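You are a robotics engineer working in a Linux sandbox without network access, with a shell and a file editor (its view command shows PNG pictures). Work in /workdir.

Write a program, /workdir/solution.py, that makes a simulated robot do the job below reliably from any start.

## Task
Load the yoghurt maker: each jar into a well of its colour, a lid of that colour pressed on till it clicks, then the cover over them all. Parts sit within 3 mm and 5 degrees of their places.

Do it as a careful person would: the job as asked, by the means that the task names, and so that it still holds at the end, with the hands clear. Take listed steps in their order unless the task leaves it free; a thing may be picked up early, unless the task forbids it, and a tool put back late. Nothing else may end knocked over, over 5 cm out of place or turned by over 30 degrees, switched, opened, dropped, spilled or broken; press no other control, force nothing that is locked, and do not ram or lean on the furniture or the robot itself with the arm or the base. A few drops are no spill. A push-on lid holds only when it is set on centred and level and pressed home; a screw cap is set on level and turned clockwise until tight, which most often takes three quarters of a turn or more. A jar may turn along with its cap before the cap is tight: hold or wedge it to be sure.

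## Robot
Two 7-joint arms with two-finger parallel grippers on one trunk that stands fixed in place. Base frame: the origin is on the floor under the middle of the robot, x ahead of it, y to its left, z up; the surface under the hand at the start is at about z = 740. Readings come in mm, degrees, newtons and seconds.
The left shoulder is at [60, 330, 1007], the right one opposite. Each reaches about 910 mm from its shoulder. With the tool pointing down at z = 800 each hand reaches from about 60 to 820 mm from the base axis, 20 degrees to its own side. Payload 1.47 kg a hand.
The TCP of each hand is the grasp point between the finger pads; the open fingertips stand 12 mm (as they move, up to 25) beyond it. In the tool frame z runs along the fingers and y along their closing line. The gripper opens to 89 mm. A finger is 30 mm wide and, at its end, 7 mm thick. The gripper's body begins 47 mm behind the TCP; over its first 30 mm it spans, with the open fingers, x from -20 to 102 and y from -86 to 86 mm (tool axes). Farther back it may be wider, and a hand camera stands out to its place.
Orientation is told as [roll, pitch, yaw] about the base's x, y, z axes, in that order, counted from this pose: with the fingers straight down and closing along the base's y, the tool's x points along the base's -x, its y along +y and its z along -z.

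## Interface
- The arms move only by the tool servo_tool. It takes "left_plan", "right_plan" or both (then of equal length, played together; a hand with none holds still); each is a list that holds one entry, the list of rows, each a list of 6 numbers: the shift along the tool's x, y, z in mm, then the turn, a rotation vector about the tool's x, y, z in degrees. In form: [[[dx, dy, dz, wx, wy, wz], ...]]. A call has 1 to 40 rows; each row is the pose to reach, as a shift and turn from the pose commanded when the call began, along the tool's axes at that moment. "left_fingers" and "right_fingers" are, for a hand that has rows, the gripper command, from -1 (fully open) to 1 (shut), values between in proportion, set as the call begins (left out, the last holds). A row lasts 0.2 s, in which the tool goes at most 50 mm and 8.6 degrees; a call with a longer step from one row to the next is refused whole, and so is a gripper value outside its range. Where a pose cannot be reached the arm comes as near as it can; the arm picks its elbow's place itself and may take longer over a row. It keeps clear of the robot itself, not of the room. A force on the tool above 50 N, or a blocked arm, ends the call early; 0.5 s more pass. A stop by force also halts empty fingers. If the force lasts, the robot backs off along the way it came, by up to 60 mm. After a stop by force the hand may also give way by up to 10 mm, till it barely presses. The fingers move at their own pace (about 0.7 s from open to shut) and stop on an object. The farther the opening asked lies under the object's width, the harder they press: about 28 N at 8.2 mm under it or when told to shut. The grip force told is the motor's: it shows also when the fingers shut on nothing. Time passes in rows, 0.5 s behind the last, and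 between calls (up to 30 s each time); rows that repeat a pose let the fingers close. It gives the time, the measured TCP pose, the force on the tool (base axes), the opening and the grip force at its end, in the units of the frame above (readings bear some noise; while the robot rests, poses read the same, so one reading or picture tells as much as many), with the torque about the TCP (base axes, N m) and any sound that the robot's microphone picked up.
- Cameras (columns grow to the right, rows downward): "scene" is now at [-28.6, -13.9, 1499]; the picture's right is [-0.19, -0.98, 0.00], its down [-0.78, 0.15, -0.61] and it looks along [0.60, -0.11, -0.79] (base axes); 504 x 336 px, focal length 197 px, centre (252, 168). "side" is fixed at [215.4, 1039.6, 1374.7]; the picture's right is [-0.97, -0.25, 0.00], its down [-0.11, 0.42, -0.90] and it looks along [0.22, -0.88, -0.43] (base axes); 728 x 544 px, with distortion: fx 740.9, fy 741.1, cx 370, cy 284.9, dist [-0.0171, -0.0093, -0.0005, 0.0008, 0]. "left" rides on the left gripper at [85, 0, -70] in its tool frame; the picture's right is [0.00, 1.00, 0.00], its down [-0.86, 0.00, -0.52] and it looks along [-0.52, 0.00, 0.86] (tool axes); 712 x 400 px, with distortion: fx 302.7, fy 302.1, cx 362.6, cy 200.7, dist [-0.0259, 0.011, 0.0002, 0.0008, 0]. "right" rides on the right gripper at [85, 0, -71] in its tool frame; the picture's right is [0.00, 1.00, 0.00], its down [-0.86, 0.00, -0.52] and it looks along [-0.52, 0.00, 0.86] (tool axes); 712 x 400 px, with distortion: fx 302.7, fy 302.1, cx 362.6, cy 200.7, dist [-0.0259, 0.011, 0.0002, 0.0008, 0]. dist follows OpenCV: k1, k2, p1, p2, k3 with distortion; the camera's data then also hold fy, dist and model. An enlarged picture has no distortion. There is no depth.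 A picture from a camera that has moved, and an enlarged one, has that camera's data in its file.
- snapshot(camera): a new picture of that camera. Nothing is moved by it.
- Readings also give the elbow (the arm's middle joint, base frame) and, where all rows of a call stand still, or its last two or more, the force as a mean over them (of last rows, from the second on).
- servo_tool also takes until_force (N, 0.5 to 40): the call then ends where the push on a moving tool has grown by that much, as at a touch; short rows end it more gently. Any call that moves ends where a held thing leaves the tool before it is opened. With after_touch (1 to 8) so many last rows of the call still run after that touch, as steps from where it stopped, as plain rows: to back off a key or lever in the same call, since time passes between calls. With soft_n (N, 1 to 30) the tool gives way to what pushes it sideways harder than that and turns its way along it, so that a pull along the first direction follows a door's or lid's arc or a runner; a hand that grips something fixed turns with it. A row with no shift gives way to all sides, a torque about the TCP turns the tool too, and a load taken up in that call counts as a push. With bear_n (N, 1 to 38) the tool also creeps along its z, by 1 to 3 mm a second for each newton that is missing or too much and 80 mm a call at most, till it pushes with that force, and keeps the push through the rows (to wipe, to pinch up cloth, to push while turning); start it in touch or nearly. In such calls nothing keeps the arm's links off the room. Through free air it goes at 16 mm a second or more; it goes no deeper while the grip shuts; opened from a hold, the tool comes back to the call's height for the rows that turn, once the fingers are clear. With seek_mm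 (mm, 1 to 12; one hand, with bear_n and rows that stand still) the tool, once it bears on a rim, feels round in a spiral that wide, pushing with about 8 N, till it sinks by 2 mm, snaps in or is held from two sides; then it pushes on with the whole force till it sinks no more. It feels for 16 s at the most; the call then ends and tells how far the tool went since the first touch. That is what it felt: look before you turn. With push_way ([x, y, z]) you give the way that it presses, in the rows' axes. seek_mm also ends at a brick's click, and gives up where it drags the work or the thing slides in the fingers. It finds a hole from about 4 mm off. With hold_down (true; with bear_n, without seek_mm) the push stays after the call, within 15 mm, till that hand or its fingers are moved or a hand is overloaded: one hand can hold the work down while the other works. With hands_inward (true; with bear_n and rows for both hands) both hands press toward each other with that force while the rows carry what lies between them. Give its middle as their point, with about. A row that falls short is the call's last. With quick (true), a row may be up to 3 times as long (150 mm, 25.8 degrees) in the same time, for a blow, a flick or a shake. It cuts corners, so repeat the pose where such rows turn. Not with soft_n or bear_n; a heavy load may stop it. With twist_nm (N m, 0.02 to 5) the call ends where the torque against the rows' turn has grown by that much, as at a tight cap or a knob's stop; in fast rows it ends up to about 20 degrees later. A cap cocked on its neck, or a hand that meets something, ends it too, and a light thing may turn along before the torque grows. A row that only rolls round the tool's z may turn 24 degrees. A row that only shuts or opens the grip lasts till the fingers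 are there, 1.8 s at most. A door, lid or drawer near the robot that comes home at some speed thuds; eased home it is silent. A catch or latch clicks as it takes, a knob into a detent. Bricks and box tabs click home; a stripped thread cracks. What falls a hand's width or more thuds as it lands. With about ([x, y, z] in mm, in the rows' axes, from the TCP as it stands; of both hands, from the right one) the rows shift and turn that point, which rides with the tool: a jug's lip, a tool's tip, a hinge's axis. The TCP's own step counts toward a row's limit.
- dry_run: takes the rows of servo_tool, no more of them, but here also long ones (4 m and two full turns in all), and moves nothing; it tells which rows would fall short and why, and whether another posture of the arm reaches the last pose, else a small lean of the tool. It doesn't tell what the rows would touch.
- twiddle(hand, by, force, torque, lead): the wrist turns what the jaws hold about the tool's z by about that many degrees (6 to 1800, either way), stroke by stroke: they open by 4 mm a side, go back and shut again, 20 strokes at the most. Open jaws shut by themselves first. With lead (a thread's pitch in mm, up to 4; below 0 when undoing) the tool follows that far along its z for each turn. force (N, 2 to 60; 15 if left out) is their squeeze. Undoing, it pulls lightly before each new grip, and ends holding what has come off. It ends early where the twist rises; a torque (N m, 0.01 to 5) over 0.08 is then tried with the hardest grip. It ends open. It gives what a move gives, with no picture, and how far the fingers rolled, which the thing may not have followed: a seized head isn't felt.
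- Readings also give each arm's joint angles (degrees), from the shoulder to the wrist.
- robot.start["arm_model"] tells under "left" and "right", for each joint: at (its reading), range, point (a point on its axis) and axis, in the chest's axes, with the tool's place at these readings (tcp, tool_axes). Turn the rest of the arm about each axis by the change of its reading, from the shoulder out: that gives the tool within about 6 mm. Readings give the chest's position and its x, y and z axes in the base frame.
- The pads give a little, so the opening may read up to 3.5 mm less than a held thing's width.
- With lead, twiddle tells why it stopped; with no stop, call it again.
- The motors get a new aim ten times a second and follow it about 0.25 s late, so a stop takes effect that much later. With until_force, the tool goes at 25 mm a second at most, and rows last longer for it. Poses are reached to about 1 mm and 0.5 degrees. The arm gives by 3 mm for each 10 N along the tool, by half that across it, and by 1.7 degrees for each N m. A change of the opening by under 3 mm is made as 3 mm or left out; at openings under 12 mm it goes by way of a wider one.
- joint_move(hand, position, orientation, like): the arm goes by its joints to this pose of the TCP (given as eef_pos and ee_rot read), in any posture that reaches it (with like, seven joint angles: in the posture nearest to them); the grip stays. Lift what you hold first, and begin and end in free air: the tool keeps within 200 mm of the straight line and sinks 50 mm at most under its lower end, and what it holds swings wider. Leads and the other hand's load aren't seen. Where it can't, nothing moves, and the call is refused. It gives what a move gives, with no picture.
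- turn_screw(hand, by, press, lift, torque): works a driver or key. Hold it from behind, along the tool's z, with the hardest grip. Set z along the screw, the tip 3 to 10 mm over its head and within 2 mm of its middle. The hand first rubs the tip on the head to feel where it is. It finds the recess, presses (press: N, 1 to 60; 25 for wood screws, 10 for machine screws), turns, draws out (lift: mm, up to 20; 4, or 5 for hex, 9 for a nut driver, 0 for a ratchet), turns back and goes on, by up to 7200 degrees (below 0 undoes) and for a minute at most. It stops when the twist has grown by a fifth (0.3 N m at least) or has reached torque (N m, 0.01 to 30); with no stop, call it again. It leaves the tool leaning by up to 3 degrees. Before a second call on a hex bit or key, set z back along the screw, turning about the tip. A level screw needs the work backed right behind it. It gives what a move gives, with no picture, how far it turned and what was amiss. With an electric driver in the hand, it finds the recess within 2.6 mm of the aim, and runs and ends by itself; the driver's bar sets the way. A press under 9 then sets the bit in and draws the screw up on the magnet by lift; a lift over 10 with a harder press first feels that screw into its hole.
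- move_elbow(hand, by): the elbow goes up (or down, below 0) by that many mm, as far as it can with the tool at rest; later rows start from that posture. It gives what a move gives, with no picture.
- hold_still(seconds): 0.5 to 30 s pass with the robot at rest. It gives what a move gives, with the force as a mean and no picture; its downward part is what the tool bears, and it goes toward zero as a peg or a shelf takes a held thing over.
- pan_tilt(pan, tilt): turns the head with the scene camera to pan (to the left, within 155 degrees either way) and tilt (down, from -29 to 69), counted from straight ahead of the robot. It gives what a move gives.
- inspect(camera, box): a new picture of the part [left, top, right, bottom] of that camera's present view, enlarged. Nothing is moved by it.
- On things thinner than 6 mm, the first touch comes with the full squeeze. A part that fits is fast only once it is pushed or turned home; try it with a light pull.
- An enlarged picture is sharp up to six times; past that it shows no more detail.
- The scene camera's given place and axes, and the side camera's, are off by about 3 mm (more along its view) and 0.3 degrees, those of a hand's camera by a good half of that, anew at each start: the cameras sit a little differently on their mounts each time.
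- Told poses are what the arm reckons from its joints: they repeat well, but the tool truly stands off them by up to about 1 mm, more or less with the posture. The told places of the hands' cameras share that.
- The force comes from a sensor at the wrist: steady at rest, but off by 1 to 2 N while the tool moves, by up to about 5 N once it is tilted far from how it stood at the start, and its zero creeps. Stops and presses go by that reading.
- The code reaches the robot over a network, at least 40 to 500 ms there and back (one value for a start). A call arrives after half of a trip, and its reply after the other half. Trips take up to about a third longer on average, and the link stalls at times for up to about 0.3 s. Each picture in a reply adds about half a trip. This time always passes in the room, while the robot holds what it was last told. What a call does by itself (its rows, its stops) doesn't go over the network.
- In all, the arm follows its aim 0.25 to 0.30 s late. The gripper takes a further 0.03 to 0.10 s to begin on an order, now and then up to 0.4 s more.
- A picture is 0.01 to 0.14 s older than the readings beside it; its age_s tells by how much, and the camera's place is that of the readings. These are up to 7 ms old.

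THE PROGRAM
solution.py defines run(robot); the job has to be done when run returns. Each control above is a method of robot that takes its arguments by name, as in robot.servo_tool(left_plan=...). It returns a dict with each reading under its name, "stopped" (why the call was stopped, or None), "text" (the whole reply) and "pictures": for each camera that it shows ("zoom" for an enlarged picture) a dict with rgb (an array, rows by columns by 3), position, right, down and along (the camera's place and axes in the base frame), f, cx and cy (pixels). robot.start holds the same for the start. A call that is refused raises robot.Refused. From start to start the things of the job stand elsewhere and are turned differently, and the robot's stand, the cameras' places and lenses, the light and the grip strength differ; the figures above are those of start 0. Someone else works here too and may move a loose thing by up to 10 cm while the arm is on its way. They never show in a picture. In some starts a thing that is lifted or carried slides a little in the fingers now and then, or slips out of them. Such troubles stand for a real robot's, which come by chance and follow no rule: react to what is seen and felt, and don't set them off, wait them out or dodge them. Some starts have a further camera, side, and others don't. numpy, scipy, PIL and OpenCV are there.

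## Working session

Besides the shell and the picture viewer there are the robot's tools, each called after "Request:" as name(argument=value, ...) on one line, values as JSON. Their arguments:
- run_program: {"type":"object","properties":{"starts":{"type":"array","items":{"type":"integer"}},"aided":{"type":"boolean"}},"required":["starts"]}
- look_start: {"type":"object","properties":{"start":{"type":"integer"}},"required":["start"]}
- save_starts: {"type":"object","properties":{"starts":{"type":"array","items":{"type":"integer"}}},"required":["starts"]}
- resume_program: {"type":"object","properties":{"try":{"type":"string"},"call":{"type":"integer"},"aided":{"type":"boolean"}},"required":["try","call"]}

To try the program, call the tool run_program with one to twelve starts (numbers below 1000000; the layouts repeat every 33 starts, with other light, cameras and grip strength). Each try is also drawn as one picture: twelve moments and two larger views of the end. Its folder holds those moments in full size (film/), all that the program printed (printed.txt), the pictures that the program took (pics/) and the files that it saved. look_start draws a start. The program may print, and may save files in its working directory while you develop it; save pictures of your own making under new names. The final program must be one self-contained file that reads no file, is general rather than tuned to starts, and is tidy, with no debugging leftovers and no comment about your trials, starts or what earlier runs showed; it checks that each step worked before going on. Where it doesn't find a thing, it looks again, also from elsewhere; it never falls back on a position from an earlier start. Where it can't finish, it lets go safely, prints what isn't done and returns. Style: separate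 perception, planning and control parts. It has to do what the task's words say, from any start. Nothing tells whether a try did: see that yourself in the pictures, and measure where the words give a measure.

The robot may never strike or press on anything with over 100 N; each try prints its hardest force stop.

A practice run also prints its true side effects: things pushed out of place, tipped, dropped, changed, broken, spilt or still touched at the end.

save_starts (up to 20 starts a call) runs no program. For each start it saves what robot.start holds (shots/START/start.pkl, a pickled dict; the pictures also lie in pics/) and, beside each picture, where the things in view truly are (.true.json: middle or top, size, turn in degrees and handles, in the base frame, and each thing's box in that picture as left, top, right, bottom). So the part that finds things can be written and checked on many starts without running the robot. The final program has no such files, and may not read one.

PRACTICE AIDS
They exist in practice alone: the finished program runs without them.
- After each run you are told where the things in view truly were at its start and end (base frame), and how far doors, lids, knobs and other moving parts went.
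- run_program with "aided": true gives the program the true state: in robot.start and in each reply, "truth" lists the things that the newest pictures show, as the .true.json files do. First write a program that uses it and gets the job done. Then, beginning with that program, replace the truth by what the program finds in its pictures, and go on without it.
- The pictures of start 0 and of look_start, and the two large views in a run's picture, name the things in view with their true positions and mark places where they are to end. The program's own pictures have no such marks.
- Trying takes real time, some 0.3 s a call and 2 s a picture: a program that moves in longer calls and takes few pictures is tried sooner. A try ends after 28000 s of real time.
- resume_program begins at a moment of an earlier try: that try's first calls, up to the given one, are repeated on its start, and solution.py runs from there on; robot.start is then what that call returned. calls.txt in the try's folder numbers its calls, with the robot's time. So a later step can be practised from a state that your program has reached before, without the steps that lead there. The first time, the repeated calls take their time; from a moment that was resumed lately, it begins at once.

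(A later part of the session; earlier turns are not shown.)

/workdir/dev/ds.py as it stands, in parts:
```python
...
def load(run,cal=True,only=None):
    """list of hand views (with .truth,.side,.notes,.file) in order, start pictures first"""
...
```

```bash
cd /workdir && cat src/1a_view.py src/1b_find.py
```

```text
# ======================================================================================
# Perception: from pictures to the places of the parts and the heights of the room
# ======================================================================================

# Weights of R, G and B that make a surface stand out from what lies round it. Where that
# depends on the light ("any"), every change of colour counts.
SIGNAL = {"red": (1, -1, 0), "yellow": (0.5, 0.5, -1), "blue": (-1, 0, 1),
          "pale": (0.6, 0.4, 0), "dark": (-0.4, -0.4, -0.2), "any": (0, 0, 0)}
PALE = len(COLOURS)                  # the channel of View.tints that follows the colours
EDGE_STEP, EDGE_BLUR, LEAST_EDGE = 0.5, 0.9, 2.0       # pixels, pixels, grey levels a pixel
PRIOR_WEIGHT = 4.0                   # neighbouring edge points err alike, so they count for less


def ramp(value, low, high):
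    return np.clip((value - low) / (high - low), 0, 1)


def remap(image, pixels, outside=0):
    """The image at these (column, row) places, of any array shape."""
    flat = pixels.reshape(-1, 2).astype(np.float32)
    padded = np.resize(flat, (len(flat) // 512 + 1, 512, 2))
    values = cv2.remap(image, padded, None, cv2.INTER_LINEAR, borderValue=(outside,) * 4)
    return values.reshape(-1, *image.shape[2:])[:len(flat)].reshape(pixels.shape[:-1] + image.shape[2:])


def picture_axes(picture):
    """The camera's right, down and along, as rows."""
    return Rotation.from_matrix([picture["right"], picture["down"], picture["along"]]).as_matrix()


class Camera:
    """How a camera sits on its hand: as told, and how far it truly is from there (`shift`)."""

    def __init__(self, picture, tool_position, tool_axes):
        self.place = (picture["position"] - tool_position) @ tool_axes
        self.turn = picture_axes(picture) @ tool_axes
        self.shift = np.zeros(3)

    def calibrate(self, pictures):
        """Find the shift from where the fully open fingers show in these pictures."""
        errors = []
        for view in (View(picture, self, None) for picture in pictures):
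            fit = fit_outline([view], finger_outline, view.tool_position, view.tool_axes,
                              (7.5, 7.5, 10.5), 4 * view.tool_axes.T)
            if fit.holds(0.8):
                errors.append((view.tool_position - fit.origin) @ view.tool_axes)
        if errors:
            self.shift = self.shift + np.median(errors, axis=0)


class View:
    """A picture from a hand's camera; the fingers, standing at `opening`, are masked out."""

    def __init__(self, picture, camera, opening):
        self.rgb, self.opening = np.asarray(picture["rgb"], np.float32), opening
        self.axes = picture_axes(picture)
        self.tool_axes = self.axes.T @ camera.turn
        self.tool_position = picture["position"] - self.tool_axes @ camera.place
        self.eye = picture["position"] + self.tool_axes @ camera.shift
        self.focal = np.array([picture["f"], picture.get("fy", picture["f"])])
        self.centre = np.array([picture["cx"], picture["cy"]]) - 0.5
        self.distortion = np.array(picture.get("dist", np.zeros(5)), float)

    def project(self, points):
        local = (points - self.eye) @ self.axes.T
        x, y = np.moveaxis(np.clip(local[..., :2] / np.maximum(local[..., 2:], 1), -2.5, 2.5), -1, 0)
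        k1, k2, p1, p2, k3 = self.distortion
        square = np.minimum(x * x + y * y, 2.5)
        radial = 1 + square * (k1 + square * (k2 + square * k3))
        bent = np.stack([x * radial + 2 * p1 * x * y + p2 * (square + 2 * x * x),
                         y * radial + 2 * p2 * x * y + p1 * (square + 2 * y * y)], axis=-1)
        return bent * self.focal + self.centre

    def from_tool(self, points):
        return self.tool_position + points @ self.tool_axes.T

    def clear(self):
        """1 where the picture shows the room, 0 on the fingers and along the border."""
        mask = np.zeros(self.rgb.shape[:2], np.uint8)
        mask[4:-4, 4:-4] = 1
        for box in finger_boxes(self.opening) if self.opening else ():
            corners = self.project(self.from_tool(np.array(list(itertools.product(*box.T)))))
            cv2.fillConvexPoly(mask, cv2.convexHull(np.round(corners).astype(np.int32)), 0)
        return cv2.erode(mask, np.ones((5, 5))).astype(np.float32)

    def tints(self, table):
        """How red, yellow, blue and pale each pixel is against the table at these points, 0 to 1."""
        r, g, b = np.moveaxis(np.log(cv2.GaussianBlur(self.rgb, (0, 0), 1.0) + 8), -1, 0)
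        layers = np.dstack([r - g, b - g, r])
        seen = table[self.sees(table)]
        usual = remap(layers, self.project(seen)) if len(seen) > 30 else layers.reshape(-1, 3)
        warm, cool, bright = np.moveaxis(layers - np.median(usual, axis=0), -1, 0)
        return np.dstack([ramp(warm - 0.4 * abs(cool), 0.16, 0.3),
                          ramp(-cool - 0.5 * abs(warm) - 0.3 * np.maximum(warm + cool, 0), 0.05, 0.12),
                          ramp(np.minimum(cool - warm, 3 * cool), 0.07, 0.16),
                          ramp(bright, -0.05, 0.25)]).astype(np.float32)

    def sees(self, points, columns=()):
        """Which points lie in the clear part of the picture and behind none of the columns."""
        pixels = self.project(points)
        framed = ((pixels > 6) & (pixels < np.array(self.rgb.shape[1::-1]) - 7)).all(axis=1)
        between_pads = abs((points - self.tool_position) @ self.tool_axes[:, 1]) < (self.opening or 0) / 2 - 1
        seen = (remap(self.clear, pixels) > 0.99) | (framed & between_pads)
        rays = self.eye - points
        for x, y, radius, bottom, top in columns:
            start, end = (np.clip((z - points[:, 2]) / rays[:, 2], 0, 1) for z in (bottom, top))
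            to_axis = (x, y) - points[:, :2]
            nearest = (to_axis * rays[:, :2]).sum(axis=1) / ((rays[:, :2] ** 2).sum(axis=1) + 1e-9)
            miss = to_axis - np.clip(nearest, start, end)[:, None] * rays[:, :2]
            seen &= (end <= start) | (np.linalg.norm(miss, axis=1) > radius + 1)
        return seen

    def edge_slopes(self, edges, reach):
        """For each edge point its pixel, its inward normal and the signal's slope along that."""
        pixels = self.project(edges.points)
        normals = unit(self.project(edges.points + 0.1 * edges.tangents) - pixels)[:, ::-1] * (1, -1)
        inward = self.project(edges.points + 0.1 * edges.inward) - pixels
        normals *= np.sign((inward * normals).sum(axis=1))[:, None]
        count = int(np.ceil(reach / EDGE_STEP)) + 4
        steps = np.arange(-count, count + 1) * EDGE_STEP
        lines = pixels[:, None] + steps[:, None] * normals[:, None]
        sideways = normals[:, None, ::-1] * (1, -1)
        colour = sum(remap(self.rgb, lines + k * sideways) for k in (-1, 0, 1)) / 3
        rise = ndimage.gaussian_filter1d(colour, EDGE_BLUR / EDGE_STEP, 1, order=1, mode="nearest") / EDGE_STEP
        slopes = np.where(edges.signals.any(axis=1)[:, None], (rise * edges.signals[:, None]).sum(axis=-1),
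                          np.sqrt((rise ** 2).mean(axis=-1)))
        return pixels, normals, steps, slopes


# ---- Outlines: the edges that a thing shows to an eye, in the thing's own frame ----

@dataclass
class Edges:
    """Points on edges. The signal rises from a point toward its `inward` side."""
    points: np.ndarray
    tangents: np.ndarray
    inward: np.ndarray
    signals: np.ndarray

    @staticmethod
    def of(points, tangents, inward, surface):
        return Edges(*np.broadcast_arrays(points, tangents, inward, np.array(SIGNAL[surface], float)))

    @staticmethod
    def joined(several):
        return Edges(*(np.vstack(arrays) for arrays in zip(*(vars(e).values() for e in several))))

    def __getitem__(self, keep):
        return Edges(*(array[keep] for array in vars(self).values()))

    def placed(self, origin, axes):
        return Edges(origin + self.points @ axes.T, self.tangents @ axes.T, self.inward @ axes.T, self.signals)


def circle(eye, radius, height, facing, inward, surface, middle=0.0, count=60):
    """The stretch of a level circle whose outside faces the eye by a cosine within `facing`.

    `inward` is (outward, upward): the way into the surface from that circle.
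    """
    out = level(np.arange(count) * 360 / count)
    points = middle + radius * out + height * UP
    cosine = (unit(eye - points) * out).sum(axis=1)
    edges = Edges.of(points, np.cross(UP, out), inward[0] * out + inward[1] * UP, surface)
    return edges[(cosine > facing[0]) & (cosine < facing[1])]


def flanks(eye, radius, low, high, surface):
    """The two sides of an upright cylinder, if the eye sees it obliquely."""
    across = np.hypot(*eye[:2])
    heights = np.linspace(low, high, 6 if across > 0.3 * abs(eye[2]) + radius else 0)
    spread = np.degrees(np.arccos(min(radius / across, 1)))
    out = level(bearing(eye) + np.repeat([-spread, spread], len(heights)))
    return Edges.of(radius * out + np.tile(heights, 2)[:, None] * UP, UP, -out, surface)


def passing(eye, edges, height):
    """How far from the axis the rays to these edge points pass that height."""
    rays = edges.points - eye
    return flat_distance(eye + rays * (height - eye[2]) / rays[:, 2:], (0, 0))


NEAR, FAR, ALL_ROUND = (0.1, 1), (-1, -0.02), (-1, 1)
CLOSE = 260.0                        # within this distance the finer edges show


def jar_outline(colour, eye, setting):
    across, over = np.hypot(*eye[:2]), eye[2] - YOGHURT_H
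    edges = [circle(eye, LABEL_R, LABEL_HIGH, NEAR, (0, -1), colour),
             flanks(eye, LABEL_R, LABEL_LOW + 3, LABEL_HIGH - 3, colour)]
    if setting != "in well":
        edges.append(circle(eye, LABEL_R, LABEL_LOW, NEAR, (0, 1), colour))
    if setting == "toppled" or over < 0.3 * across:         # the yoghurt shows from the side
        edges.append(circle(eye, YOGHURT_R + 0.5, YOGHURT_H, (0.4, 1), (0, -1), "pale"))
        edges.append(circle(eye, YOGHURT_R + 0.5, YOGHURT_LOW, (0.4, 1), (0, 1), "pale"))
    elif np.linalg.norm(eye) > CLOSE:
        edges.append(circle(eye, YOGHURT_R, YOGHURT_H, FAR, (-1, 0), "pale"))
    else:                                                   # the glass mirrors it up to the mouth
        top = circle(eye, YOGHURT_R, YOGHURT_H, ALL_ROUND, (-1, 0), "pale")
        mouth = circle(eye, MOUTH_R, JAR_H, (-1 if across < 32 else -0.35, 1), (-1, 0), "pale")
        edges += [circle(eye, YOGHURT_R, YOGHURT_H, (-1, -0.2), (-1, 0), "any"),
                  mouth[passing(eye, mouth, YOGHURT_H) > YOGHURT_R + 0.8],
                  top[(passing(eye, top, JAR_H) > MOUTH_R + 0.5) & (across < 48)]]
        if across < 52:                                     # from above, the neck rings it in
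            ring = circle(eye, MOUTH_R, YOGHURT_H, ALL_ROUND, (-1, 0), "dark")
            edges.append(ring[ring.points[:, :2] @ eye[:2] < 0.7 * MOUTH_R * across])
    return edges


def lid_outline(colour, eye, setting):
    far = circle(eye, LID_R, LID_H - 0.5, FAR, (-1, 0), colour)
    if np.linalg.norm(eye) > CLOSE:
        return [far, circle(eye, LID_R, 0.3, NEAR, (0, 1), colour)]
    grazing, facing = (-0.02, 0.25), (0.25, 1)              # where it is grazed, the wall is a mirror
    return [far, circle(eye, LID_R, LID_H - 1, grazing, (-1, 0), colour),
            circle(eye, LID_R, LID_H - 1, facing, (0, 1), "any"), circle(eye, LID_R, 0.3, facing, (0, 1), colour)]


def cover_outline(colour, eye, setting):
    if np.linalg.norm(eye - KNOB_H * UP) < CLOSE - 60:      # from close by, the knob alone is plain to see
        bevel = circle(eye, KNOB_R, KNOB_H - KNOB_BEVEL, ALL_ROUND, (-1, 0), "any", count=40)
        return [circle(eye, KNOB_R, COVER_H, NEAR, (0, 1), "any", count=40),
                circle(eye, KNOB_R - KNOB_BEVEL, KNOB_H, (-1, -0.2), (-1, 0), "any", count=40),
                bevel[passing(eye, bevel, KNOB_H) > KNOB_R - KNOB_BEVEL + 1.5]]
    return [circle(eye, COVER_R, 0, ALL_ROUND, (-1, 0), "dark", count=120),
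            circle(eye, KNOB_R - 1, KNOB_H - 2, FAR, (-1, 0), "pale", count=40),
            flanks(eye, KNOB_R, COVER_H + 4, KNOB_H - 5, "pale")]


def outline(part, setting=""):
    """The part's edges as a function of the eye's place."""
    edges = {"jar": jar_outline, "lid": lid_outline, "cover": cover_outline}[part.kind]
    return lambda eye: Edges.joined(edges(part.colour, eye, setting or ("" if part.upright else "toppled")))


def rim_outline(maker, eye):
    """The coloured rims of the wells, in the maker's frame."""
    several = []
    middles = WELL_CIRCLE_R * level(np.arange(WELLS) * 360 / WELLS)
    for middle, seat in zip(middles, maker.seats["jar"]):
        arcs = [(RIM_OUTER_R, RIM_H, FAR, (-1, 0)), (RIM_OUTER_R, DECK_H + 0.3, NEAR, (0, 1))]
        if not seat.filled:
            arcs += [(RIM_INNER_R, RIM_H - RIM_BEVEL, NEAR, (1, 0)),
                     (RIM_INNER_R, DECK_H + 0.4, (-1, -0.1), (0, 1))]
        edges = Edges.joined([circle(eye, *arc, seat.colour, middle, 40) for arc in arcs])
        nearest = np.sort(flat_distance(edges.points[:, None], middles), axis=1)
        several.append(edges[nearest[:, 1] > RIM_OUTER_R + 6])
    return Edges.joined(several)


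def lid_tops_outline(maker, eye):
    """The tops of the closed lids, in the maker's frame."""
    return Edges.joined([circle(eye, LID_R, LID_H - 0.5, (-1, 0.05), (-1, 0), seat.colour,
                                (maker.place(seat) - maker.base) @ maker.axes, 40) for seat in maker.seats["lid"]])


def finger_outline(eye):
    """Edges of the fully open fingers, in the tool frame."""
    pad = FULL_OPENING / 2
    lines = [((16, pad + 3.3, 8.7), (16, pad + 6.1, 8.7), (0, 0, -1)),
             ((-11, pad, 10.6), (11, pad, 10.6), (0, 1, 0)),
             ((-15, pad, 7), (-15, pad, -20), (0, 1, 0)),
             ((16, pad + 6.43, 9), (16, pad + 6.43, -2), (0, -1, 0)),
             ((16, pad + 7.25, -8), (16, pad + 7.25, -20), (0, -1, 0))]
    return Edges.joined([Edges.of(np.linspace(start, end, 12), unit(end - start), inward, "dark")
                         for start, end, inward in np.vstack([lines, np.multiply(lines, (1, -1, 1))])])


# ---- Fitting outlines to pictures ----

@dataclass
class Fit:
    origin: np.ndarray
    axes: np.ndarray
    support: float                   # the share of the visible outline that the pictures bear out
    count: int                       # the number of outline points that they bear out

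    def holds(self, support=0.5, count=16):
        return self.support >= support and self.count >= count


def fit_outline(views, shape, origin, axes, search, shifts, turns=(), columns=()):
    """Move a thing till its outline, shape(eye), lies on the edges in the views.

    `shifts` and `turns` are its freedoms: vectors as long as it may be expected to be off, in
    mm and degrees. `search` tells how many mm it is first searched for along each shift.
    """
    shifts, turns = np.array(shifts, float), np.radians(np.reshape(turns, (-1, 3)))
    state, result = np.zeros(len(shifts) + len(turns)), Fit(origin, axes, 0.0, 0)

    def measure(reach_mm, reach_pixels):
        """For each view: how its edge points move with each freedom, and the slopes across them."""
        for view in views:
            edges = shape((view.eye - result.origin) @ result.axes).placed(result.origin, result.axes)
            edges = edges[view.sees(edges.points, columns)]
            if len(edges.points) < 5:
                continue
            scale = view.focal[0] / np.median((edges.points - view.eye) @ view.axes[2])
            pixels, normals, steps, slopes = view.edge_slopes(edges, reach_pixels + reach_mm * scale)
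            moves = [*shifts, *(np.cross(turn, edges.points - result.origin) for turn in turns)]
            rates = [((view.project(edges.points + 0.01 * m) - pixels) * normals).sum(axis=1) for m in moves]
            yield 100 * np.array(rates).T, steps, slopes, scale

    def apply(change):
        state[:] += change
        result.origin = origin + state[:len(shifts)] @ shifts
        result.axes = Rotation.from_rotvec(state[len(shifts):] @ turns).as_matrix() @ axes

    spans = [0.75 * np.arange(-int(mm / 0.75), int(mm / 0.75) + 1) for mm in search]
    grid = np.array(list(itertools.product(*spans))) / np.linalg.norm(shifts, axis=1)
    merit = -1e-3 * (grid ** 2).sum(axis=1)
    for rates, steps, slopes, scale in measure(np.linalg.norm(search), 1):
        strength = ndimage.maximum_filter1d(np.sqrt(np.clip(slopes - 1, 0, 16)), 1 + 2 * int(1 + 0.5 * scale))
        index = np.clip(np.round((rates[:, :len(shifts)] @ grid.T - steps[0]) / EDGE_STEP), 0, len(steps) - 1)
        merit += np.take_along_axis(strength, index.astype(int), axis=1).sum(axis=0)
    apply(np.pad(grid[merit.argmax()], (0, len(turns))))

    for reach in (1.5, 0.8, 0.5):
        found = [(rates, *strongest(steps, slopes), np.full(len(rates), 0.4 + 0.15 * scale))
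                 for rates, steps, slopes, scale in measure(reach, 1)]
        if not found:
            break
        rates, offsets, strengths, scatter = (np.concatenate(column) for column in zip(*found))
        trust = ramp(strengths, LEAST_EDGE, 3 * LEAST_EDGE) / scatter ** 2
        change = np.zeros_like(state)
        for softness in (4, 2, 1, 1, 1):
            weights = trust / (1 + ((offsets - rates @ change) / (softness * scatter)) ** 2) ** 2
            change = np.linalg.solve(rates.T * weights @ rates + PRIOR_WEIGHT * np.eye(len(state)),
                                     rates.T * weights @ offsets - PRIOR_WEIGHT * state)
        apply(change)
        borne_out = (strengths > LEAST_EDGE) & (abs(offsets - rates @ change) < 2 * scatter)
        result.support, result.count = borne_out.mean(), borne_out.sum()
    return result


def strongest(steps, slopes):
    """Where each row of slopes has its highest peak, to a fraction of a step, and how high."""
    before, at, after = slopes[:, 2:-4], slopes[:, 3:-3], slopes[:, 4:-2]
    peaks = np.where((at >= before) & (at > after), at, 0)
    best = np.arange(len(slopes)), peaks.argmax(axis=1)
    fraction = (before - after)[best] / (2 * (before - 2 * at + after)[best] - 1e-9)
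    return steps[best[1] + 3] + EDGE_STEP * np.clip(fraction, -0.5, 0.5), peaks[best]


def fit_part(views, part, columns=(), search=7.5, rise=3.0, setting=""):
    """Refine the place of a part at rest; its height may be off by `rise`."""
    turns = [20 * UP] if part.lying else [(8, 0, 0), (0, 8, 0)] if part.up[2] < 1 - 1e-6 else []
    return fit_outline(views, outline(part, setting), part.base, part.axes, (search, search, 0),
                       np.diag([8, 8, rise]), turns, columns)


def refit_part(view, part, columns, setting=""):
    """Bring a part's place up to date; returns whether the view bears it out."""
    fit = fit_part([view], part, columns, setting=setting)
    seen = fit.holds(0.5, 20)
    if seen:
        part.base, part.up = fit.origin, fit.axes[:, 2]
    return seen


def shows_hollow(view, lid):
    """Whether a lid seen from close by is upturned: its hollow is darker than the rim round it."""
    ring = level(np.arange(0, 360, 10.0))
    inside, rim = (remap(view.rgb, view.project(lid.base + LID_H * UP + radius * ring)).sum(axis=1) + 1
                   for radius in (HOLLOW_R - 1, (HOLLOW_R + LID_R) / 2))
    return bool(np.median(inside / rim) < 0.82)


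def fit_grip(view, grip, sag=0.0, swing=None):
    """Refine where a held part sits. It can slide down between the pads and swing about them:
    the fit starts from that `sag` and, if one is given, fits the `swing` too."""
    x, y, z = view.tool_axes.T
    turn = Rotation.from_rotvec((swing or 0) * y, degrees=True).as_matrix()
    pivot = view.from_tool(np.array([0, 0, fingertip(view.opening)]))
    base = pivot + turn @ (view.from_tool(grip.offset) - pivot) - sag * UP
    return fit_outline([view], outline(grip.part), base, turn @ view.tool_axes @ grip.axes, (3, 1.5, 2.3),
                       (5 * x, 2 * y, 5 * z), [] if swing is None else [6 * y])


def refit_grip(view, grip):
    """Bring the grip up to date, where the view shows the held part well enough."""
    fit = fit_grip(view, grip)
    slid = [(sag, None, 0.8, 0.05) for sag in (4, 8, 12, -4)]
    swung = [(0, swing, 0.72, 0.1) for swing in (0, -8, 8, -16, 16)]
    for sag, swing, enough, gain in slid + swung:
        if not fit.holds(enough):
            other = fit_grip(view, grip, sag, swing)
            fit = other if other.support > fit.support + gain else fit
    if fit.holds(0.45):
        up = fit.axes[:, 2] @ view.tool_axes
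        grip.tilt = np.degrees(np.arctan2(up[0], -up[2]))
        grip.offset = (fit.origin - view.tool_position) @ view.tool_axes


def refit_maker(views, maker, columns=(), search=6.0):
    """Bring the maker's place up to date; returns whether the views bear it out."""
    if all(seat.filled for seat in maker.seats["lid"]):
        shape = lid_tops_outline
    else:
        shape, columns = rim_outline, [*columns, *(p.columns()[0] for p in maker.contents())]
    fit = fit_outline(views, functools.partial(shape, maker), maker.base, maker.axes, (search, search, 0),
                      np.diag([8, 8, 3]), 3 * UP, columns)
    seen = fit.holds(0.8, 14) or fit.holds(0.4, 25) or fit.holds(0.27, 300)
    if seen:
        maker.base = fit.origin
        maker.yaw += Rotation.from_matrix(fit.axes @ maker.axes.T).as_rotvec(degrees=True)[2]
    return seen


def refit_jar(views, maker, seat, columns=()):
    """Bring a seated jar's place in its well up to date; returns whether the views bear it out."""
    jar = maker.part_in(seat)
    others = [p.columns()[0] for p in maker.contents() if flat_distance(p.base, jar.base) > 1]
    fit = fit_part(views, jar, [*columns, *others], 3, 0.5, "in well")
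    offset = (fit.origin - maker.well(seat.well)) * (1, 1, 0)
    seen = fit.holds(0.5, 12) and np.linalg.norm(offset) < 3
    if seen:
        seat.offset = offset
    return seen


# ---- Finding things on the table ----

CELL = 3.0
TABLE_GRID = np.moveaxis(np.mgrid[270:1020:CELL, -720:450:CELL, 0:1], 0, -1)[:, :, 0]


class Overhead:
    """The views' tints laid over each other on level planes: what lies in a plane coincides."""

    def __init__(self, views, table):
        self.views, self.table_z = views, table[0, 2]
        self.tints = [view.tints(table) for view in views]
        self.plane = functools.lru_cache(maxsize=None)(self.plane)

    def plane(self, height):
        total, weight = 0, 0.3
        for view, tints in zip(self.views, self.tints):
            pixels = view.project(TABLE_GRID + (self.table_z + height) * UP)
            clear = remap(view.clear, pixels)[..., None]
            total, weight = total + clear * remap(tints, pixels), weight + clear
        return total / weight

    def mean(self, height, inner, outer):
        """The mean tints in a ring round each cell."""
        span = np.arange(-int(outer / CELL), int(outer / CELL) + 1) * CELL
        distance = np.hypot(span[:, None], span)
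        ring = ((distance >= inner) & (distance <= outer)).astype(np.float32)
        return cv2.filter2D(self.plane(height), -1, ring / ring.sum())

    def evidence(self, kind, raised=0.0):
        """For each cell and colour, how much it looks as if such a thing stood there."""
        if kind == "rim":
            found = self.mean(RIM_H - 3, RIM_INNER_R - 1, RIM_OUTER_R + 1) - self.mean(RIM_H - 3, 0, 18)
        elif kind == "lid":
            top = raised + LID_H - 2
            found = self.mean(top, 0, LID_R - 3) - 0.8 * self.mean(top, LID_R + 5, LID_R + 12)
        elif kind == "jar":
            top = raised + YOGHURT_H
            pale = self.mean(top, 0, YOGHURT_R - 2) - self.mean(top, YOGHURT_R + 5, YOGHURT_R + 12)
            label = self.mean(raised + (LABEL_LOW + LABEL_HIGH) / 2, LABEL_R - 4, LABEL_R + 3)
            found = pale[..., PALE:] * ramp(label, 0.0, 0.25) + 0.2 * label
        else:
            top = raised + KNOB_H
            pale = self.mean(top, 0, KNOB_R - 2) - self.mean(top, KNOB_R + 4, KNOB_R + 14)
            return pale[..., PALE:]
        return found[..., :PALE]

    def peaks(self, evidence, least, most):
        """The best local peaks, as (point on the table, channel, evidence)."""
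        best = evidence.max(axis=-1)
        cells = np.argwhere((best == ndimage.maximum_filter(best, 11)) & (best > least))
        cells = sorted(map(tuple, cells), key=lambda cell: -best[cell])[:most]
        return [(TABLE_GRID[cell] + self.table_z * UP, evidence[cell].argmax(), best[cell]) for cell in cells]


def find_maker(views, known=None):
    """The maker, or None. `known` is the maker as last seen, which tells what is in it."""
    table_z = known.base[2] if known else NOMINAL_TABLE_Z
    overhead = Overhead(views, TABLE_GRID[::8, ::8].reshape(-1, 3) + table_z * UP)
    rims = overhead.evidence("rim")
    wells, yaws = [rims.max(axis=-1)] * WELLS, np.arange(0, 360 / WELLS, 2.5)
    if known:
        inside = {"jar": overhead.evidence("jar", DECK_H), "lid": overhead.evidence("lid", DECK_H + LID_SEAT)}
        wells, yaws = [rims[..., COLOURS.index(c)] for c in known.colours], known.yaw + np.arange(-180, 180, 2.5)
        for kind, evidence in inside.items():
            for seat in known.seats[kind]:
                if seat.filled:
                    wells[seat.well] = evidence[..., COLOURS.index(seat.colour)]
    best = (0.0,)
    for yaw in yaws:
        steps = np.round(WELL_CIRCLE_R / CELL * level(yaw + np.arange(WELLS) * 360 / WELLS)[:, :2]).astype(int)
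        score = sum(np.roll(well, -step, (0, 1)) for well, step in zip(wells, steps)) / WELLS
        cell = np.unravel_index(score.argmax(), score.shape)
        if score[cell] > best[0]:
            best = score[cell], cell, yaw, (cell + steps) % score.shape
    if best[0] < 0.2:
        return None
    _, cell, yaw, cells = best
    colours = [COLOURS[rims[tuple(c)].argmax()] for c in cells]
    maker = copy.deepcopy(known) if known else Maker(np.zeros(3), 0, colours)
    maker.base, maker.yaw = TABLE_GRID[cell] + table_z * UP, yaw
    return maker if refit_maker(views, maker) else None


def fit_stray(views, part, columns):
    """Refine the place of a part on a seat, where it may also have caught on the rim and lean."""
    best = upright = fit_part(views, part, columns, 8, 3, "in well")
    for angle in range(0, 360, 90) if part.kind != "cover" else ():
        up = unit(UP + 0.2 * level(angle))
        guess = Part(part.kind, part.colour, part.base + 4 * UP + 0.8 * HEIGHT[part.kind] * (UP - up), up)
        fit = fit_part(views, guess, columns, 6, 4, "in well")
        if fit.support > max(best.support, upright.support + 0.15):
            best = fit
    return best


def standing_parts(overhead, maker, columns):
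    """(sureness, part) for what seems to stand on the table, or on a seat that counts as vacant."""
    for kind, least_support in (("jar", 0.33), ("lid", 0.4), ("cover", 0.2)):
        floors = [(0.0, flat_distance(TABLE_GRID, maker.base) > MAKER_R + RADIUS[kind] - 12)]
        places = np.array([maker.place(seat) for seat in maker.vacant(kind)])
        if len(places):
            on_a_seat = flat_distance(TABLE_GRID[:, :, None], places).min(axis=-1) < 18
            floors.append((places[0, 2] - maker.base[2], on_a_seat))
        for height, region in floors:
            evidence = overhead.evidence(kind, height) * region[..., None]
            for spot, channel, strength in overhead.peaks(evidence, 0.35, 4 if kind == "cover" else 14):
                part = Part(kind, "" if kind == "cover" else COLOURS[channel], spot + height * UP)
                if height:
                    fit = fit_stray(overhead.views, part, columns)
                    part.base, part.up = fit.origin, fit.axes[:, 2]
                else:
                    fit = fit_part(overhead.views, part, columns, 8, 0.5)
                    part.base[:2] = fit.origin[:2]
                if fit.holds(least_support, 30) and strength * fit.support > 0.6 * least_support:
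                    yield min(strength, 1) * fit.support / least_support, part


def toppled_jars(overhead, taken, columns):
    """(sureness, jar) for the labels that show as on a lying jar, away from the columns taken."""
    top = 2 * JAR_R - 5
    evidence = (overhead.mean(top, 0, 13) - 0.5 * overhead.mean(top, 30, 38))[..., :PALE]
    evidence[column_gaps(TABLE_GRID + overhead.table_z * UP, np.array(taken)).min(axis=-1) < 12] = 0
    for spot, channel, _ in overhead.peaks(evidence, 0.3, 6):
        guesses = [Part.resting("jar", COLOURS[channel], spot, level(angle)) for angle in range(0, 360, 20)]
        fit = max((fit_part(overhead.views, guess, columns, 14, 0.5) for guess in guesses), key=lambda f: f.support)
        if fit.holds(0.5, 30):
            yield fit.support / 0.33, Part("jar", COLOURS[channel], fit.origin, fit.axes[:, 2])


def find_parts(views, maker):
    """The jars, lids and covers that are on the table, the surest first."""
    around = np.vstack([maker.base + radius * level(np.arange(0, 360, 3.0)) for radius in (140, 170, 200)])
    overhead = Overhead(views, around)
    columns = maker.columns() + [p.columns()[0] for p in maker.contents()]
    candidates = list(standing_parts(overhead, maker, columns))
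    taken = columns + [part.columns()[0] for sureness, part in candidates if sureness > 1.4]
    candidates += toppled_jars(overhead, taken, columns)
    parts, wanted = [], maker.wanted()
    for sureness, part in sorted(candidates, key=lambda candidate: -candidate[0]):
        apart = all(flat_distance(part.spot, p.spot) > RADIUS[part.kind] + RADIUS[p.kind] - 12 for p in parts)
        if apart and (sureness > 1.2 or wanted[part.kind, part.colour] > 0):
            parts.append(part)
            wanted[part.kind, part.colour] -= 1
    return parts
```

```bash
cd /workdir && cat dev/pc.py dev/exp_flip.py dev/rec.py dev/build.sh; cat runs/029_start46/printed.txt; echo ------; cat runs/029_start73/printed.txt
```

```text
import glob,sys
from PIL import Image, ImageDraw
def pics(run):
    fs=sorted((f for f in glob.glob(f'{run}/pics/*.png') if not f.split('/')[-1].startswith('000')), key=lambda f:int(f.split('/')[-1].split('_')[0]))
    calls=[int(l.split()[0]) for l in open(f'{run}/calls.txt') if 'snapshot' in l]
    return dict(zip(calls,fs))
def seq(run):
    L=[l.split() for l in open(f'{run}/calls.txt')]
    n=''.join({'servo_tool':'m','snapshot':'P','dry_run':'d','joint_move':'J'}[l[3]] for l in L)
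    for i in range(0,len(n),100): print(f'{i+1:5d}', ' '.join(n[j:j+10] for j in range(i,i+100,10)))
def sheet(run, calls, out='/tmp/sheet.png', cols=3, scale=0.66):
    p=pics(run); w,h=int(712*scale),int(400*scale)
    W=Image.new('RGB',(w*cols,h*((len(calls)+cols-1)//cols)))
    for k,c in enumerate(calls):
        c=min(p,key=lambda x:abs(x-c+0.1)); im=Image.open(p[c]).resize((w,h)); ImageDraw.Draw(im).text((4,4),str(c),fill='red'); W.paste(im,(w*(k%cols),h*(k//cols)))
    W.save(out)
if __name__=='__main__':
    if len(sys.argv)==2: seq(sys.argv[1])
    else: sheet(sys.argv[1],[int(a) for a in sys.argv[2:]])


# ---- development experiment: turn a lid upside down first ----
_fill, _turn, _hollow, _check = Job.fill, Job.turn_over, shows_hollow, Job.check_grip
STATE = {"turns": 0}
class Done(BaseException): pass
def fill(self, kind):
    global shows_hollow
    if kind == "lid" and "lid" not in STATE:
        lids = [p for p in self.world.loose if p.kind == "lid" and (p.colour == "blue" or p.base[1] < -250)]
        STATE["lid"] = lids[int(self.world.maker.base[0] + self.world.maker.base[1]) % len(lids)]
        STATE["lid"].upturned = True
        shows_hollow = lambda view, part: part.upturned
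    _fill(self, kind)
def turn_over(self, arm, on_edge):
    global shows_hollow
    lid = arm.grip.part
    print("turn", arm.side, lid, on_edge.spot.round(), round(on_edge.heading), "call", len(arm.robot.log))
    STATE["log"] = True
    _turn(self, arm, on_edge)
    STATE["log"] = False
    STATE["turns"] += 1
    shows_hollow = _hollow
    for p in self.world.loose:
        p.setbacks = 0 if p is lid else 20
def check_grip(self, arm):
    before = arm.grip.offset.copy(), arm.grip.tilt
    view = _check(self, arm)
    return view
_press = Job.press_home
def press_home(self, arm, lid):
    _press(self, arm, lid)
    if STATE["turns"] >= 2 and lid is STATE.get("last", lid):
        print("seated", lid); raise Done
_turn2 = turn_over
def turn_over2(self, arm, on_edge):
    STATE["last"] = arm.grip.part
    _turn2(self, arm, on_edge)
Job.fill, Job.turn_over, Job.check_grip, Job.press_home = fill, turn_over2, check_grip, press_home
_run2 = run
def run(robot):
    try: _run2(robot)
    except Done: pass


import pickle, time
class Recorder:
    """Development only: logs every reply (pictures without pixels)."""
    def __init__(self, robot):
        self.robot, self.start, self.log = robot, robot.start, []
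        self.Refused = robot.Refused
        self.keep('start', {}, robot.start)
    def keep(self, name, kw, reply):
        r = dict(reply)
        r['pictures'] = {c: {k: v for k, v in p.items() if k != 'rgb'} for c, p in reply.get('pictures', {}).items()}
        self.log.append((name, kw, r))
    def __getattr__(self, name):
        def call(**kw):
            reply = getattr(self.robot, name)(**kw)
            self.keep(name, kw, reply)
            return reply
        return call
    def note(self, *what):
        self.log.append(('note', {}, what))
    def save(self):
        pickle.dump(self.log, open('log.pkl', 'wb'))


_run = run
def run(robot):
    robot = Recorder(robot)
    try:
        _run(robot)
    finally:
        robot.save()
cd /workdir; cat src/0*.py src/1*.py src/2*.py src/3*.py > solution.py; [ "$1" = final ] || cat dev/rec.py >> solution.py; python3 -m py_compile solution.py && wc -l solution.py
turn left yellow lid [525.  71. 741.] 6 call 240
Setback: the yellow lid lies the other way up
Setback: the yellow lid lies the other way up
Setback: the yellow lid lies the other way up
Setback: the yellow lid lies the other way up
Setback: the yellow lid lies the other way up
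turn left yellow lid [522.  71. 742.] 6 call 420
Setback: the fingers did not close on the yellow lid
Setback: no lid for the places left is in sight and in reach
Setback: no lid for the places left is in sight and in reach
Setback: no lid for the places left is in sight and in reach
Setback: no lid for the places left is in sight and in reach
Setback: no lid for the places left is in sight and in reach
Setback: no lid for the places left is in sight and in reach
Setback: no lid for the places left is in sight and in reach
Setback: no lid for the places left is in sight and in reach
Not done: the yellow lid of well 6 is not in place
Not done: the cover is not in place
------
Setback: the blue jar is no longer where it was
Setback: the blue jar slipped out of the fingers
Setback: something is in the way of setting the blue jar down
Setback: there is no place to set the blue jar down
Setback: there is no place to set the blue jar down
Setback: there is no place to set the blue jar down
Setback: there is no place to set the blue jar down
Setback: there is no place to set the blue jar down
Setback: there is no place to set the blue jar down
Not done: the blue jar of well 0 is not in place
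Not done: the red jar of well 1 is not in place
Not done: the yellow jar of well 2 is not in place
Not done: the blue jar of well 3 is not in place
Not done: the yellow jar of well 6 is not in place
Not done: the blue lid of well 0 is not in place
Not done: the red lid of well 1 is not in place
Not done: the yellow lid of well 2 is not in place
Not done: the blue lid of well 3 is not in place
Not done: the yellow lid of well 4 is not in place
Not done: the red lid of well 5 is not in place
Not done: the yellow lid of well 6 is not in place
Not done: the cover is not in place
```

```bash
cd /workdir && python3 dev/pc.py runs/029_start46; python3 dev/pc.py runs/029_start73; python3 - <<'E'
import pickle, numpy as np
L=pickle.load(open('runs/029_start46/log.pkl','rb'))
for i,(n,kw,r) in enumerate(L):
    if n=='snapshot' and i>225 and i<450:
        t=[x for x in r.get('truth',[]) if 'lid' in x['name'] and abs(x['centre'][0]-525)<40 and abs(x['centre'][1]-71)<40]
        p=list(r['pictures'].values())[0]
        if p['position'][2]<1000: print(i,np.round(p['position']),[(x['name'],x['centre'],x.get('tilt')) for x in t])
E
```

```text
    1 mmJmmmPmPm PmPmPmPmmP mPmPmPmPmd ddmPmmmPdm mPmmPmPmmm PmdddmPmmm PdmmPmmPmP mmmPdddmmP mmmPdmmPmm PmPmmmPddd
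  101 mmPmmmPdmm PmmPmPmmmP mmmdddmPmm mPdmmPmmPm PmmmPdddmm PmmmPdmmPm mPmPmmmPmd ddmPmmmPdm mPmmmmmmdd dmPmmmPdmm
  201 PmmPmPmmmP dddmmPmmmP dmmPmmmmmm dddmPmmmPd mmPmmmmmPd mmPmmmmmmJ dddmPmmPmP mPmPmPmPmm PmPmPmPmPm dddmPmmPmP
  301 mPmPmPmPmm PmPmPmPmPm dddmPmmPmP mPmPmPmPmm PmPmPmPmPm dddmPmmPmP mPmPmPmPmm PmPmPmPmPm dddmPmmPmP mPmPmPmPmm
  401 PmPmPmPmPm dddmPmmmPd mmPmmmmmmm JmPmPmPmPm PmPmmPmPmP mPmPmmPmPm PmPmPmPmmP mPmPmPmPmm PmPmPmPmPm PmmPmPmPmP
  501 mPmdddmmmP mmmPdmmPmm PmPmPmPmmm Pmmmmmmmmm dddmPmmmPd mmPmmPmPmm mPmmmmmmmm mmmmdddmPm mmPdmmPmmP mPmPmmmPmm
  601 mmmmmmmmmm mmdddmPmmm PdmmPmmPmP mPmPmmmPmm mmmmmmmddd mPmmmPdmmP mmPmPmPmmm Pmmmmmmmmm mmdddmPmmm PdmmPmmPmP
  701 mPmPmPmmmP mmmmmmmmmm mPmPmPmPmP mPmmPmPmPm PmPmmPmPmP mPmPmPmmPm PmPmPmPmmP mPmPmPmPmP mmPmPmPmPm PmmPmPmPmP
  801 mPmPmmPmPm PmPmPmmPmP mPmPmPmPmm mmPmPmPmPm PmmPmPmPmP mPmPmmPmPm PmPmPmmPmP mPmPmPmPmm PmPmPmPmPm mPmPmPmPmP
  901 mPmmPmPmPm PmPmmPmPmP mPmPmPmmPm PmPmPmPmmP mPmPmPmPmP mmPmPmPmPm PmmPmPmPmP mPmPmmPmPm PmPmPmJmPm PmPmPmPmPm
 1001 mPmPmPmPmP mmPmPmPmPm PmPmmPmPmP mPmPmmPmPm PmPmPmPmmP mPmPmPmPmm PmPmPmPmPm PmmPmPmPmP mPmmPmPmPm PmPmPmmPmP
 1101 mPmPmPmmPm PmPmPmPmPm mPmPmPmPmP mmPmPmPmPm PmPmmPmPmP mPmPmmPmPm PmPmPmPmmP mPmPmPmPmm PmPmPmPmPm PmmPmPmPmP
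 1201 mPmmPmPmPm PmPmPmmPmP mPmPmPm       
    1 mmmmmPmPmP mPmPmPmmPm PmPmPmPmdd dmPmmmPdmm PmmPmPmmmP dddmPmmPmP mPmPmPmPmm PmPmPmPmPm dddmPmmmPd mmPmmPmPmm
  101 mPdddmmPmm mPdmmJmPmP mPmPmPmPmm PmPmPmPmPm dddmPmmmPd mmPmmdmmPm mdmmPmmdmm PmmdmmPmmm dmmPmmmdmm PmmmdmmPmm
  201 mdmmPmmdmm PmmmdmmPmm mdmmPmmmdm mPmmmdmmPm mmdmmPmmdm mPmmmdmmPm mmdmmPmmmd mmPmmmdmmP mmmdmmPmmm dmmPmmmdmm
  301 PmmmdmmPmm mdmmPmmmdm mPmmdmmPmm mdmmPmmmdm mPmmmdmmPm mmdmmPmmmd mmPmmmdmmP mmmdmmPmmm dmmPmmmdmm PmmmdmmPmm
  401 mdmmPmmmdm mPmmmdmmPm mmdmmPmmmd mmPmmmdmmP mmmmmmmmmm     
235 [492.  68. 914.] [('yellow jar lid', [527.0, 70.0, 747.0], 0)]
239 [492.  67. 876.] [('yellow jar lid', [527.0, 70.0, 748.0], 0)]
243 [653.  85. 842.] [('yellow jar lid', [525.0, 72.0, 808.0], 90)]
249 [486.  67. 882.] [('yellow jar lid', [526.0, 71.0, 768.0], 90)]
253 [640.  82. 823.] [('yellow jar lid', [525.0, 70.0, 786.0], 179)]
265 [589. 127. 874.] [('yellow jar lid', [523.0, 71.0, 747.0], 180)]
295 [489.  68. 915.] [('yellow jar lid', [523.0, 71.0, 747.0], 180)]
325 [587. 127. 877.] [('yellow jar lid', [523.0, 71.0, 747.0], 180)]
355 [489.  69. 916.] [('yellow jar lid', [523.0, 71.0, 747.0], 180)]
385 [586. 126. 878.] [('yellow jar lid', [523.0, 71.0, 747.0], 180)]
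415 [490.  69. 916.] [('yellow jar lid', [523.0, 71.0, 747.0], 180)]
419 [489.  68. 877.] [('yellow jar lid', [523.0, 71.0, 748.0], 180)]
423 [656.  86. 843.] [('yellow jar lid', [526.0, 72.0, 809.0], 88)]
```

```bash
cd /workdir && python3 dev/pc.py runs/029_start46 235 265 295 325 415 419 423 433 435; python3 - <<'E'
import pickle, numpy as np
L=pickle.load(open('runs/029_start46/log.pkl','rb'))
for i in list(range(236,256))+list(range(416,432)):
    n,kw,r=L[i]
    t=[x for x in r.get('truth',[]) if 'lid' in x['name'] and abs(x['centre'][0]-525)<40 and abs(x['centre'][1]-71)<40]
    print(i,n,r.get('time_s'),r.get('left_eef_pos'),r.get('left_ee_rot'),r.get('left_opening'),r.get('left_force'),r.get('stopped'),[(x['centre'],x.get('tilt')) for x in t], 'heard' in r['text'] and r['text'][r['text'].index('heard'):][:60])
E
```

```text
236 servo_tool 411.2 [510.4, 68.7, 803.3] [0.4, 60.0, -174.0] 68.8 [0.2, 0.1, -0.8] None [([527.0, 70.0, 747.0], 0)] False
237 servo_tool 414.3 [510.6, 68.8, 767.2] [0.4, 60.0, -174.0] 68.8 [0.3, -0.1, -0.4] None [([527.0, 70.0, 747.0], 0)] False
238 servo_tool 415.9 [510.6, 68.8, 767.4] [0.4, 60.0, -174.0] 55.2 [0.4, -0.2, -0.3] None [([527.0, 70.0, 748.0], 0)] False
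239 snapshot None None None None None None [([527.0, 70.0, 748.0], 0)] False
240 dry_run None None None None None None [([527.0, 70.0, 748.0], 0)] False
241 servo_tool 418.6 [511.3, 69.3, 862.4] [-0.5, 60.0, -174.3] 55.2 [0.4, 0.0, -0.7] None [([527.0, 71.0, 843.0], 0)] False
242 servo_tool 423.9 [544.4, 74.0, 824.0] [-0.3, -29.9, -173.7] 55.2 [0.1, 0.5, -0.4] None [([525.0, 72.0, 808.0], 90)] False
243 snapshot None None None None None None [([525.0, 72.0, 808.0], 90)] False
244 servo_tool 427.0 [544.6, 72.7, 788.6] [0.2, -30.1, -174.4] 55.2 [0.4, 0.3, -0.3] None [([525.0, 71.0, 773.0], 90)] False
245 servo_tool 429.3 [545.0, 72.9, 784.0] [0.2, -30.1, -174.4] 55.2 [0.3, 0.4, 0.1] stopped in row 8 (left hand): the force on the tool changed by as much as was asked; the commanded pose now lies on the row's line, as far along as the tool got [([525.0, 71.0, 768.0], 90)] False
246 servo_tool 430.7 [545.0, 72.9, 784.0] [0.2, -30.1, -174.4] 63.2 [0.3, 0.4, -0.3] None [([526.0, 69.0, 768.0], 90)] False
247 servo_tool 435.2 [504.1, 68.9, 773.6] [0.1, 60.0, -173.9] 63.2 [0.6, -0.1, -0.4] None [([525.0, 71.0, 768.0], 90)] False
248 servo_tool 437.0 [504.1, 68.9, 773.7] [0.1, 60.0, -173.9] 55.5 [0.5, -0.1, -0.5] None [([526.0, 71.0, 768.0], 90)] False
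249 snapshot None None None None None None [([526.0, 71.0, 768.0], 90)] False
250 dry_run None None None None None None [([526.0, 71.0, 768.0], 90)] False
251 servo_tool 439.6 [504.2, 68.3, 861.6] [0.1, 60.0, -173.9] 55.5 [0.4, 0.0, -0.8] None [([526.0, 70.0, 856.0], 90)] False
252 servo_tool 445.0 [530.9, 71.2, 807.8] [-0.2, -31.2, -174.3] 55.5 [0.2, 0.2, -0.5] None [([525.0, 70.0, 786.0], 179)] False
253 snapshot None None None None None None [([525.0, 70.0, 786.0], 179)] False
254 servo_tool 448.1 [528.2, 72.2, 772.6] [-0.1, -31.2, -173.9] 55.5 [0.4, 0.2, -0.5] None [([522.0, 71.0, 751.0], 179)] False
255 servo_tool 450.2 [528.6, 71.7, 768.9] [-0.1, -31.2, -173.9] 55.5 [0.5, 0.3, 0.1] stopped in row 7 (left hand): the force on the tool changed by as much as was asked; the commanded pose now lies on the row's line, as far along as the tool got [([523.0, 71.0, 748.0], 180)] False
416 servo_tool 722.6 [506.8, 70.1, 804.2] [-0.1, 59.9, -174.4] 68.8 [-0.1, -0.4, -0.6] None [([523.0, 71.0, 747.0], 180)] False
417 servo_tool 725.6 [506.9, 69.9, 768.3] [-0.1, 59.9, -174.4] 68.8 [0.2, -0.2, -0.6] None [([523.0, 71.0, 747.0], 180)] False
418 servo_tool 727.5 [507.0, 69.9, 768.5] [-0.1, 60.0, -174.3] 55.2 [0.0, -0.3, 2.1] None [([523.0, 71.0, 748.0], 180)] False
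419 snapshot None None None None None None [([523.0, 71.0, 748.0], 180)] False
420 dry_run None None None None None None [([523.0, 71.0, 748.0], 180)] False
421 servo_tool 730.1 [506.4, 69.8, 864.1] [0.0, 59.9, -174.3] 55.2 [0.1, -0.1, -0.8] None [([522.0, 71.0, 843.0], 180)] False
422 servo_tool 735.4 [546.9, 74.8, 824.6] [-0.1, -29.8, -174.1] 55.2 [0.0, -0.1, -0.4] None [([526.0, 72.0, 809.0], 88)] False
423 snapshot None None None None None None [([526.0, 72.0, 809.0], 88)] False
424 servo_tool 738.6 [541.1, 74.4, 788.7] [0.5, -30.0, -174.4] 55.2 [-0.2, 0.2, -0.4] None [([520.0, 72.0, 773.0], 88)] False
425 servo_tool 741.0 [541.2, 74.6, 783.6] [0.5, -30.0, -174.4] 55.2 [-0.2, 0.2, 0.2] stopped in row 9 (left hand): the force on the tool changed by as much as was asked; the commanded pose now lies on the row's line, as far along as the tool got [([520.0, 72.0, 768.0], 88)] False
426 servo_tool 742.4 [541.2, 74.5, 783.6] [-0.1, -29.9, -174.1] 64.0 [0.2, 0.0, -0.3] None [] heard: thud
427 servo_tool 746.9 [501.3, 69.1, 774.7] [-0.5, 59.8, -174.9] 64.0 [0.3, -0.2, -0.8] None [] False
428 servo_tool 748.8 [501.4, 69.0, 774.7] [-0.5, 59.8, -174.9] 0.0 [0.2, -0.1, -0.8] None [] False
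429 servo_tool 750.8 [501.4, 69.0, 774.7] [-0.5, 59.8, -174.9] 69.2 [0.1, -0.1, -0.8] None [] False
430 servo_tool 754.9 [360.6, 419.9, 1078.3] [-0.2, 0.0, 179.9] 69.2 [0.1, 0.2, -0.5] None [] False
431 joint_move 756.5 [360.1, 420.1, 1078.8] [-0.3, 0.1, 180.0] 69.2 [0.1, 0.2, -0.4] None [] False
```

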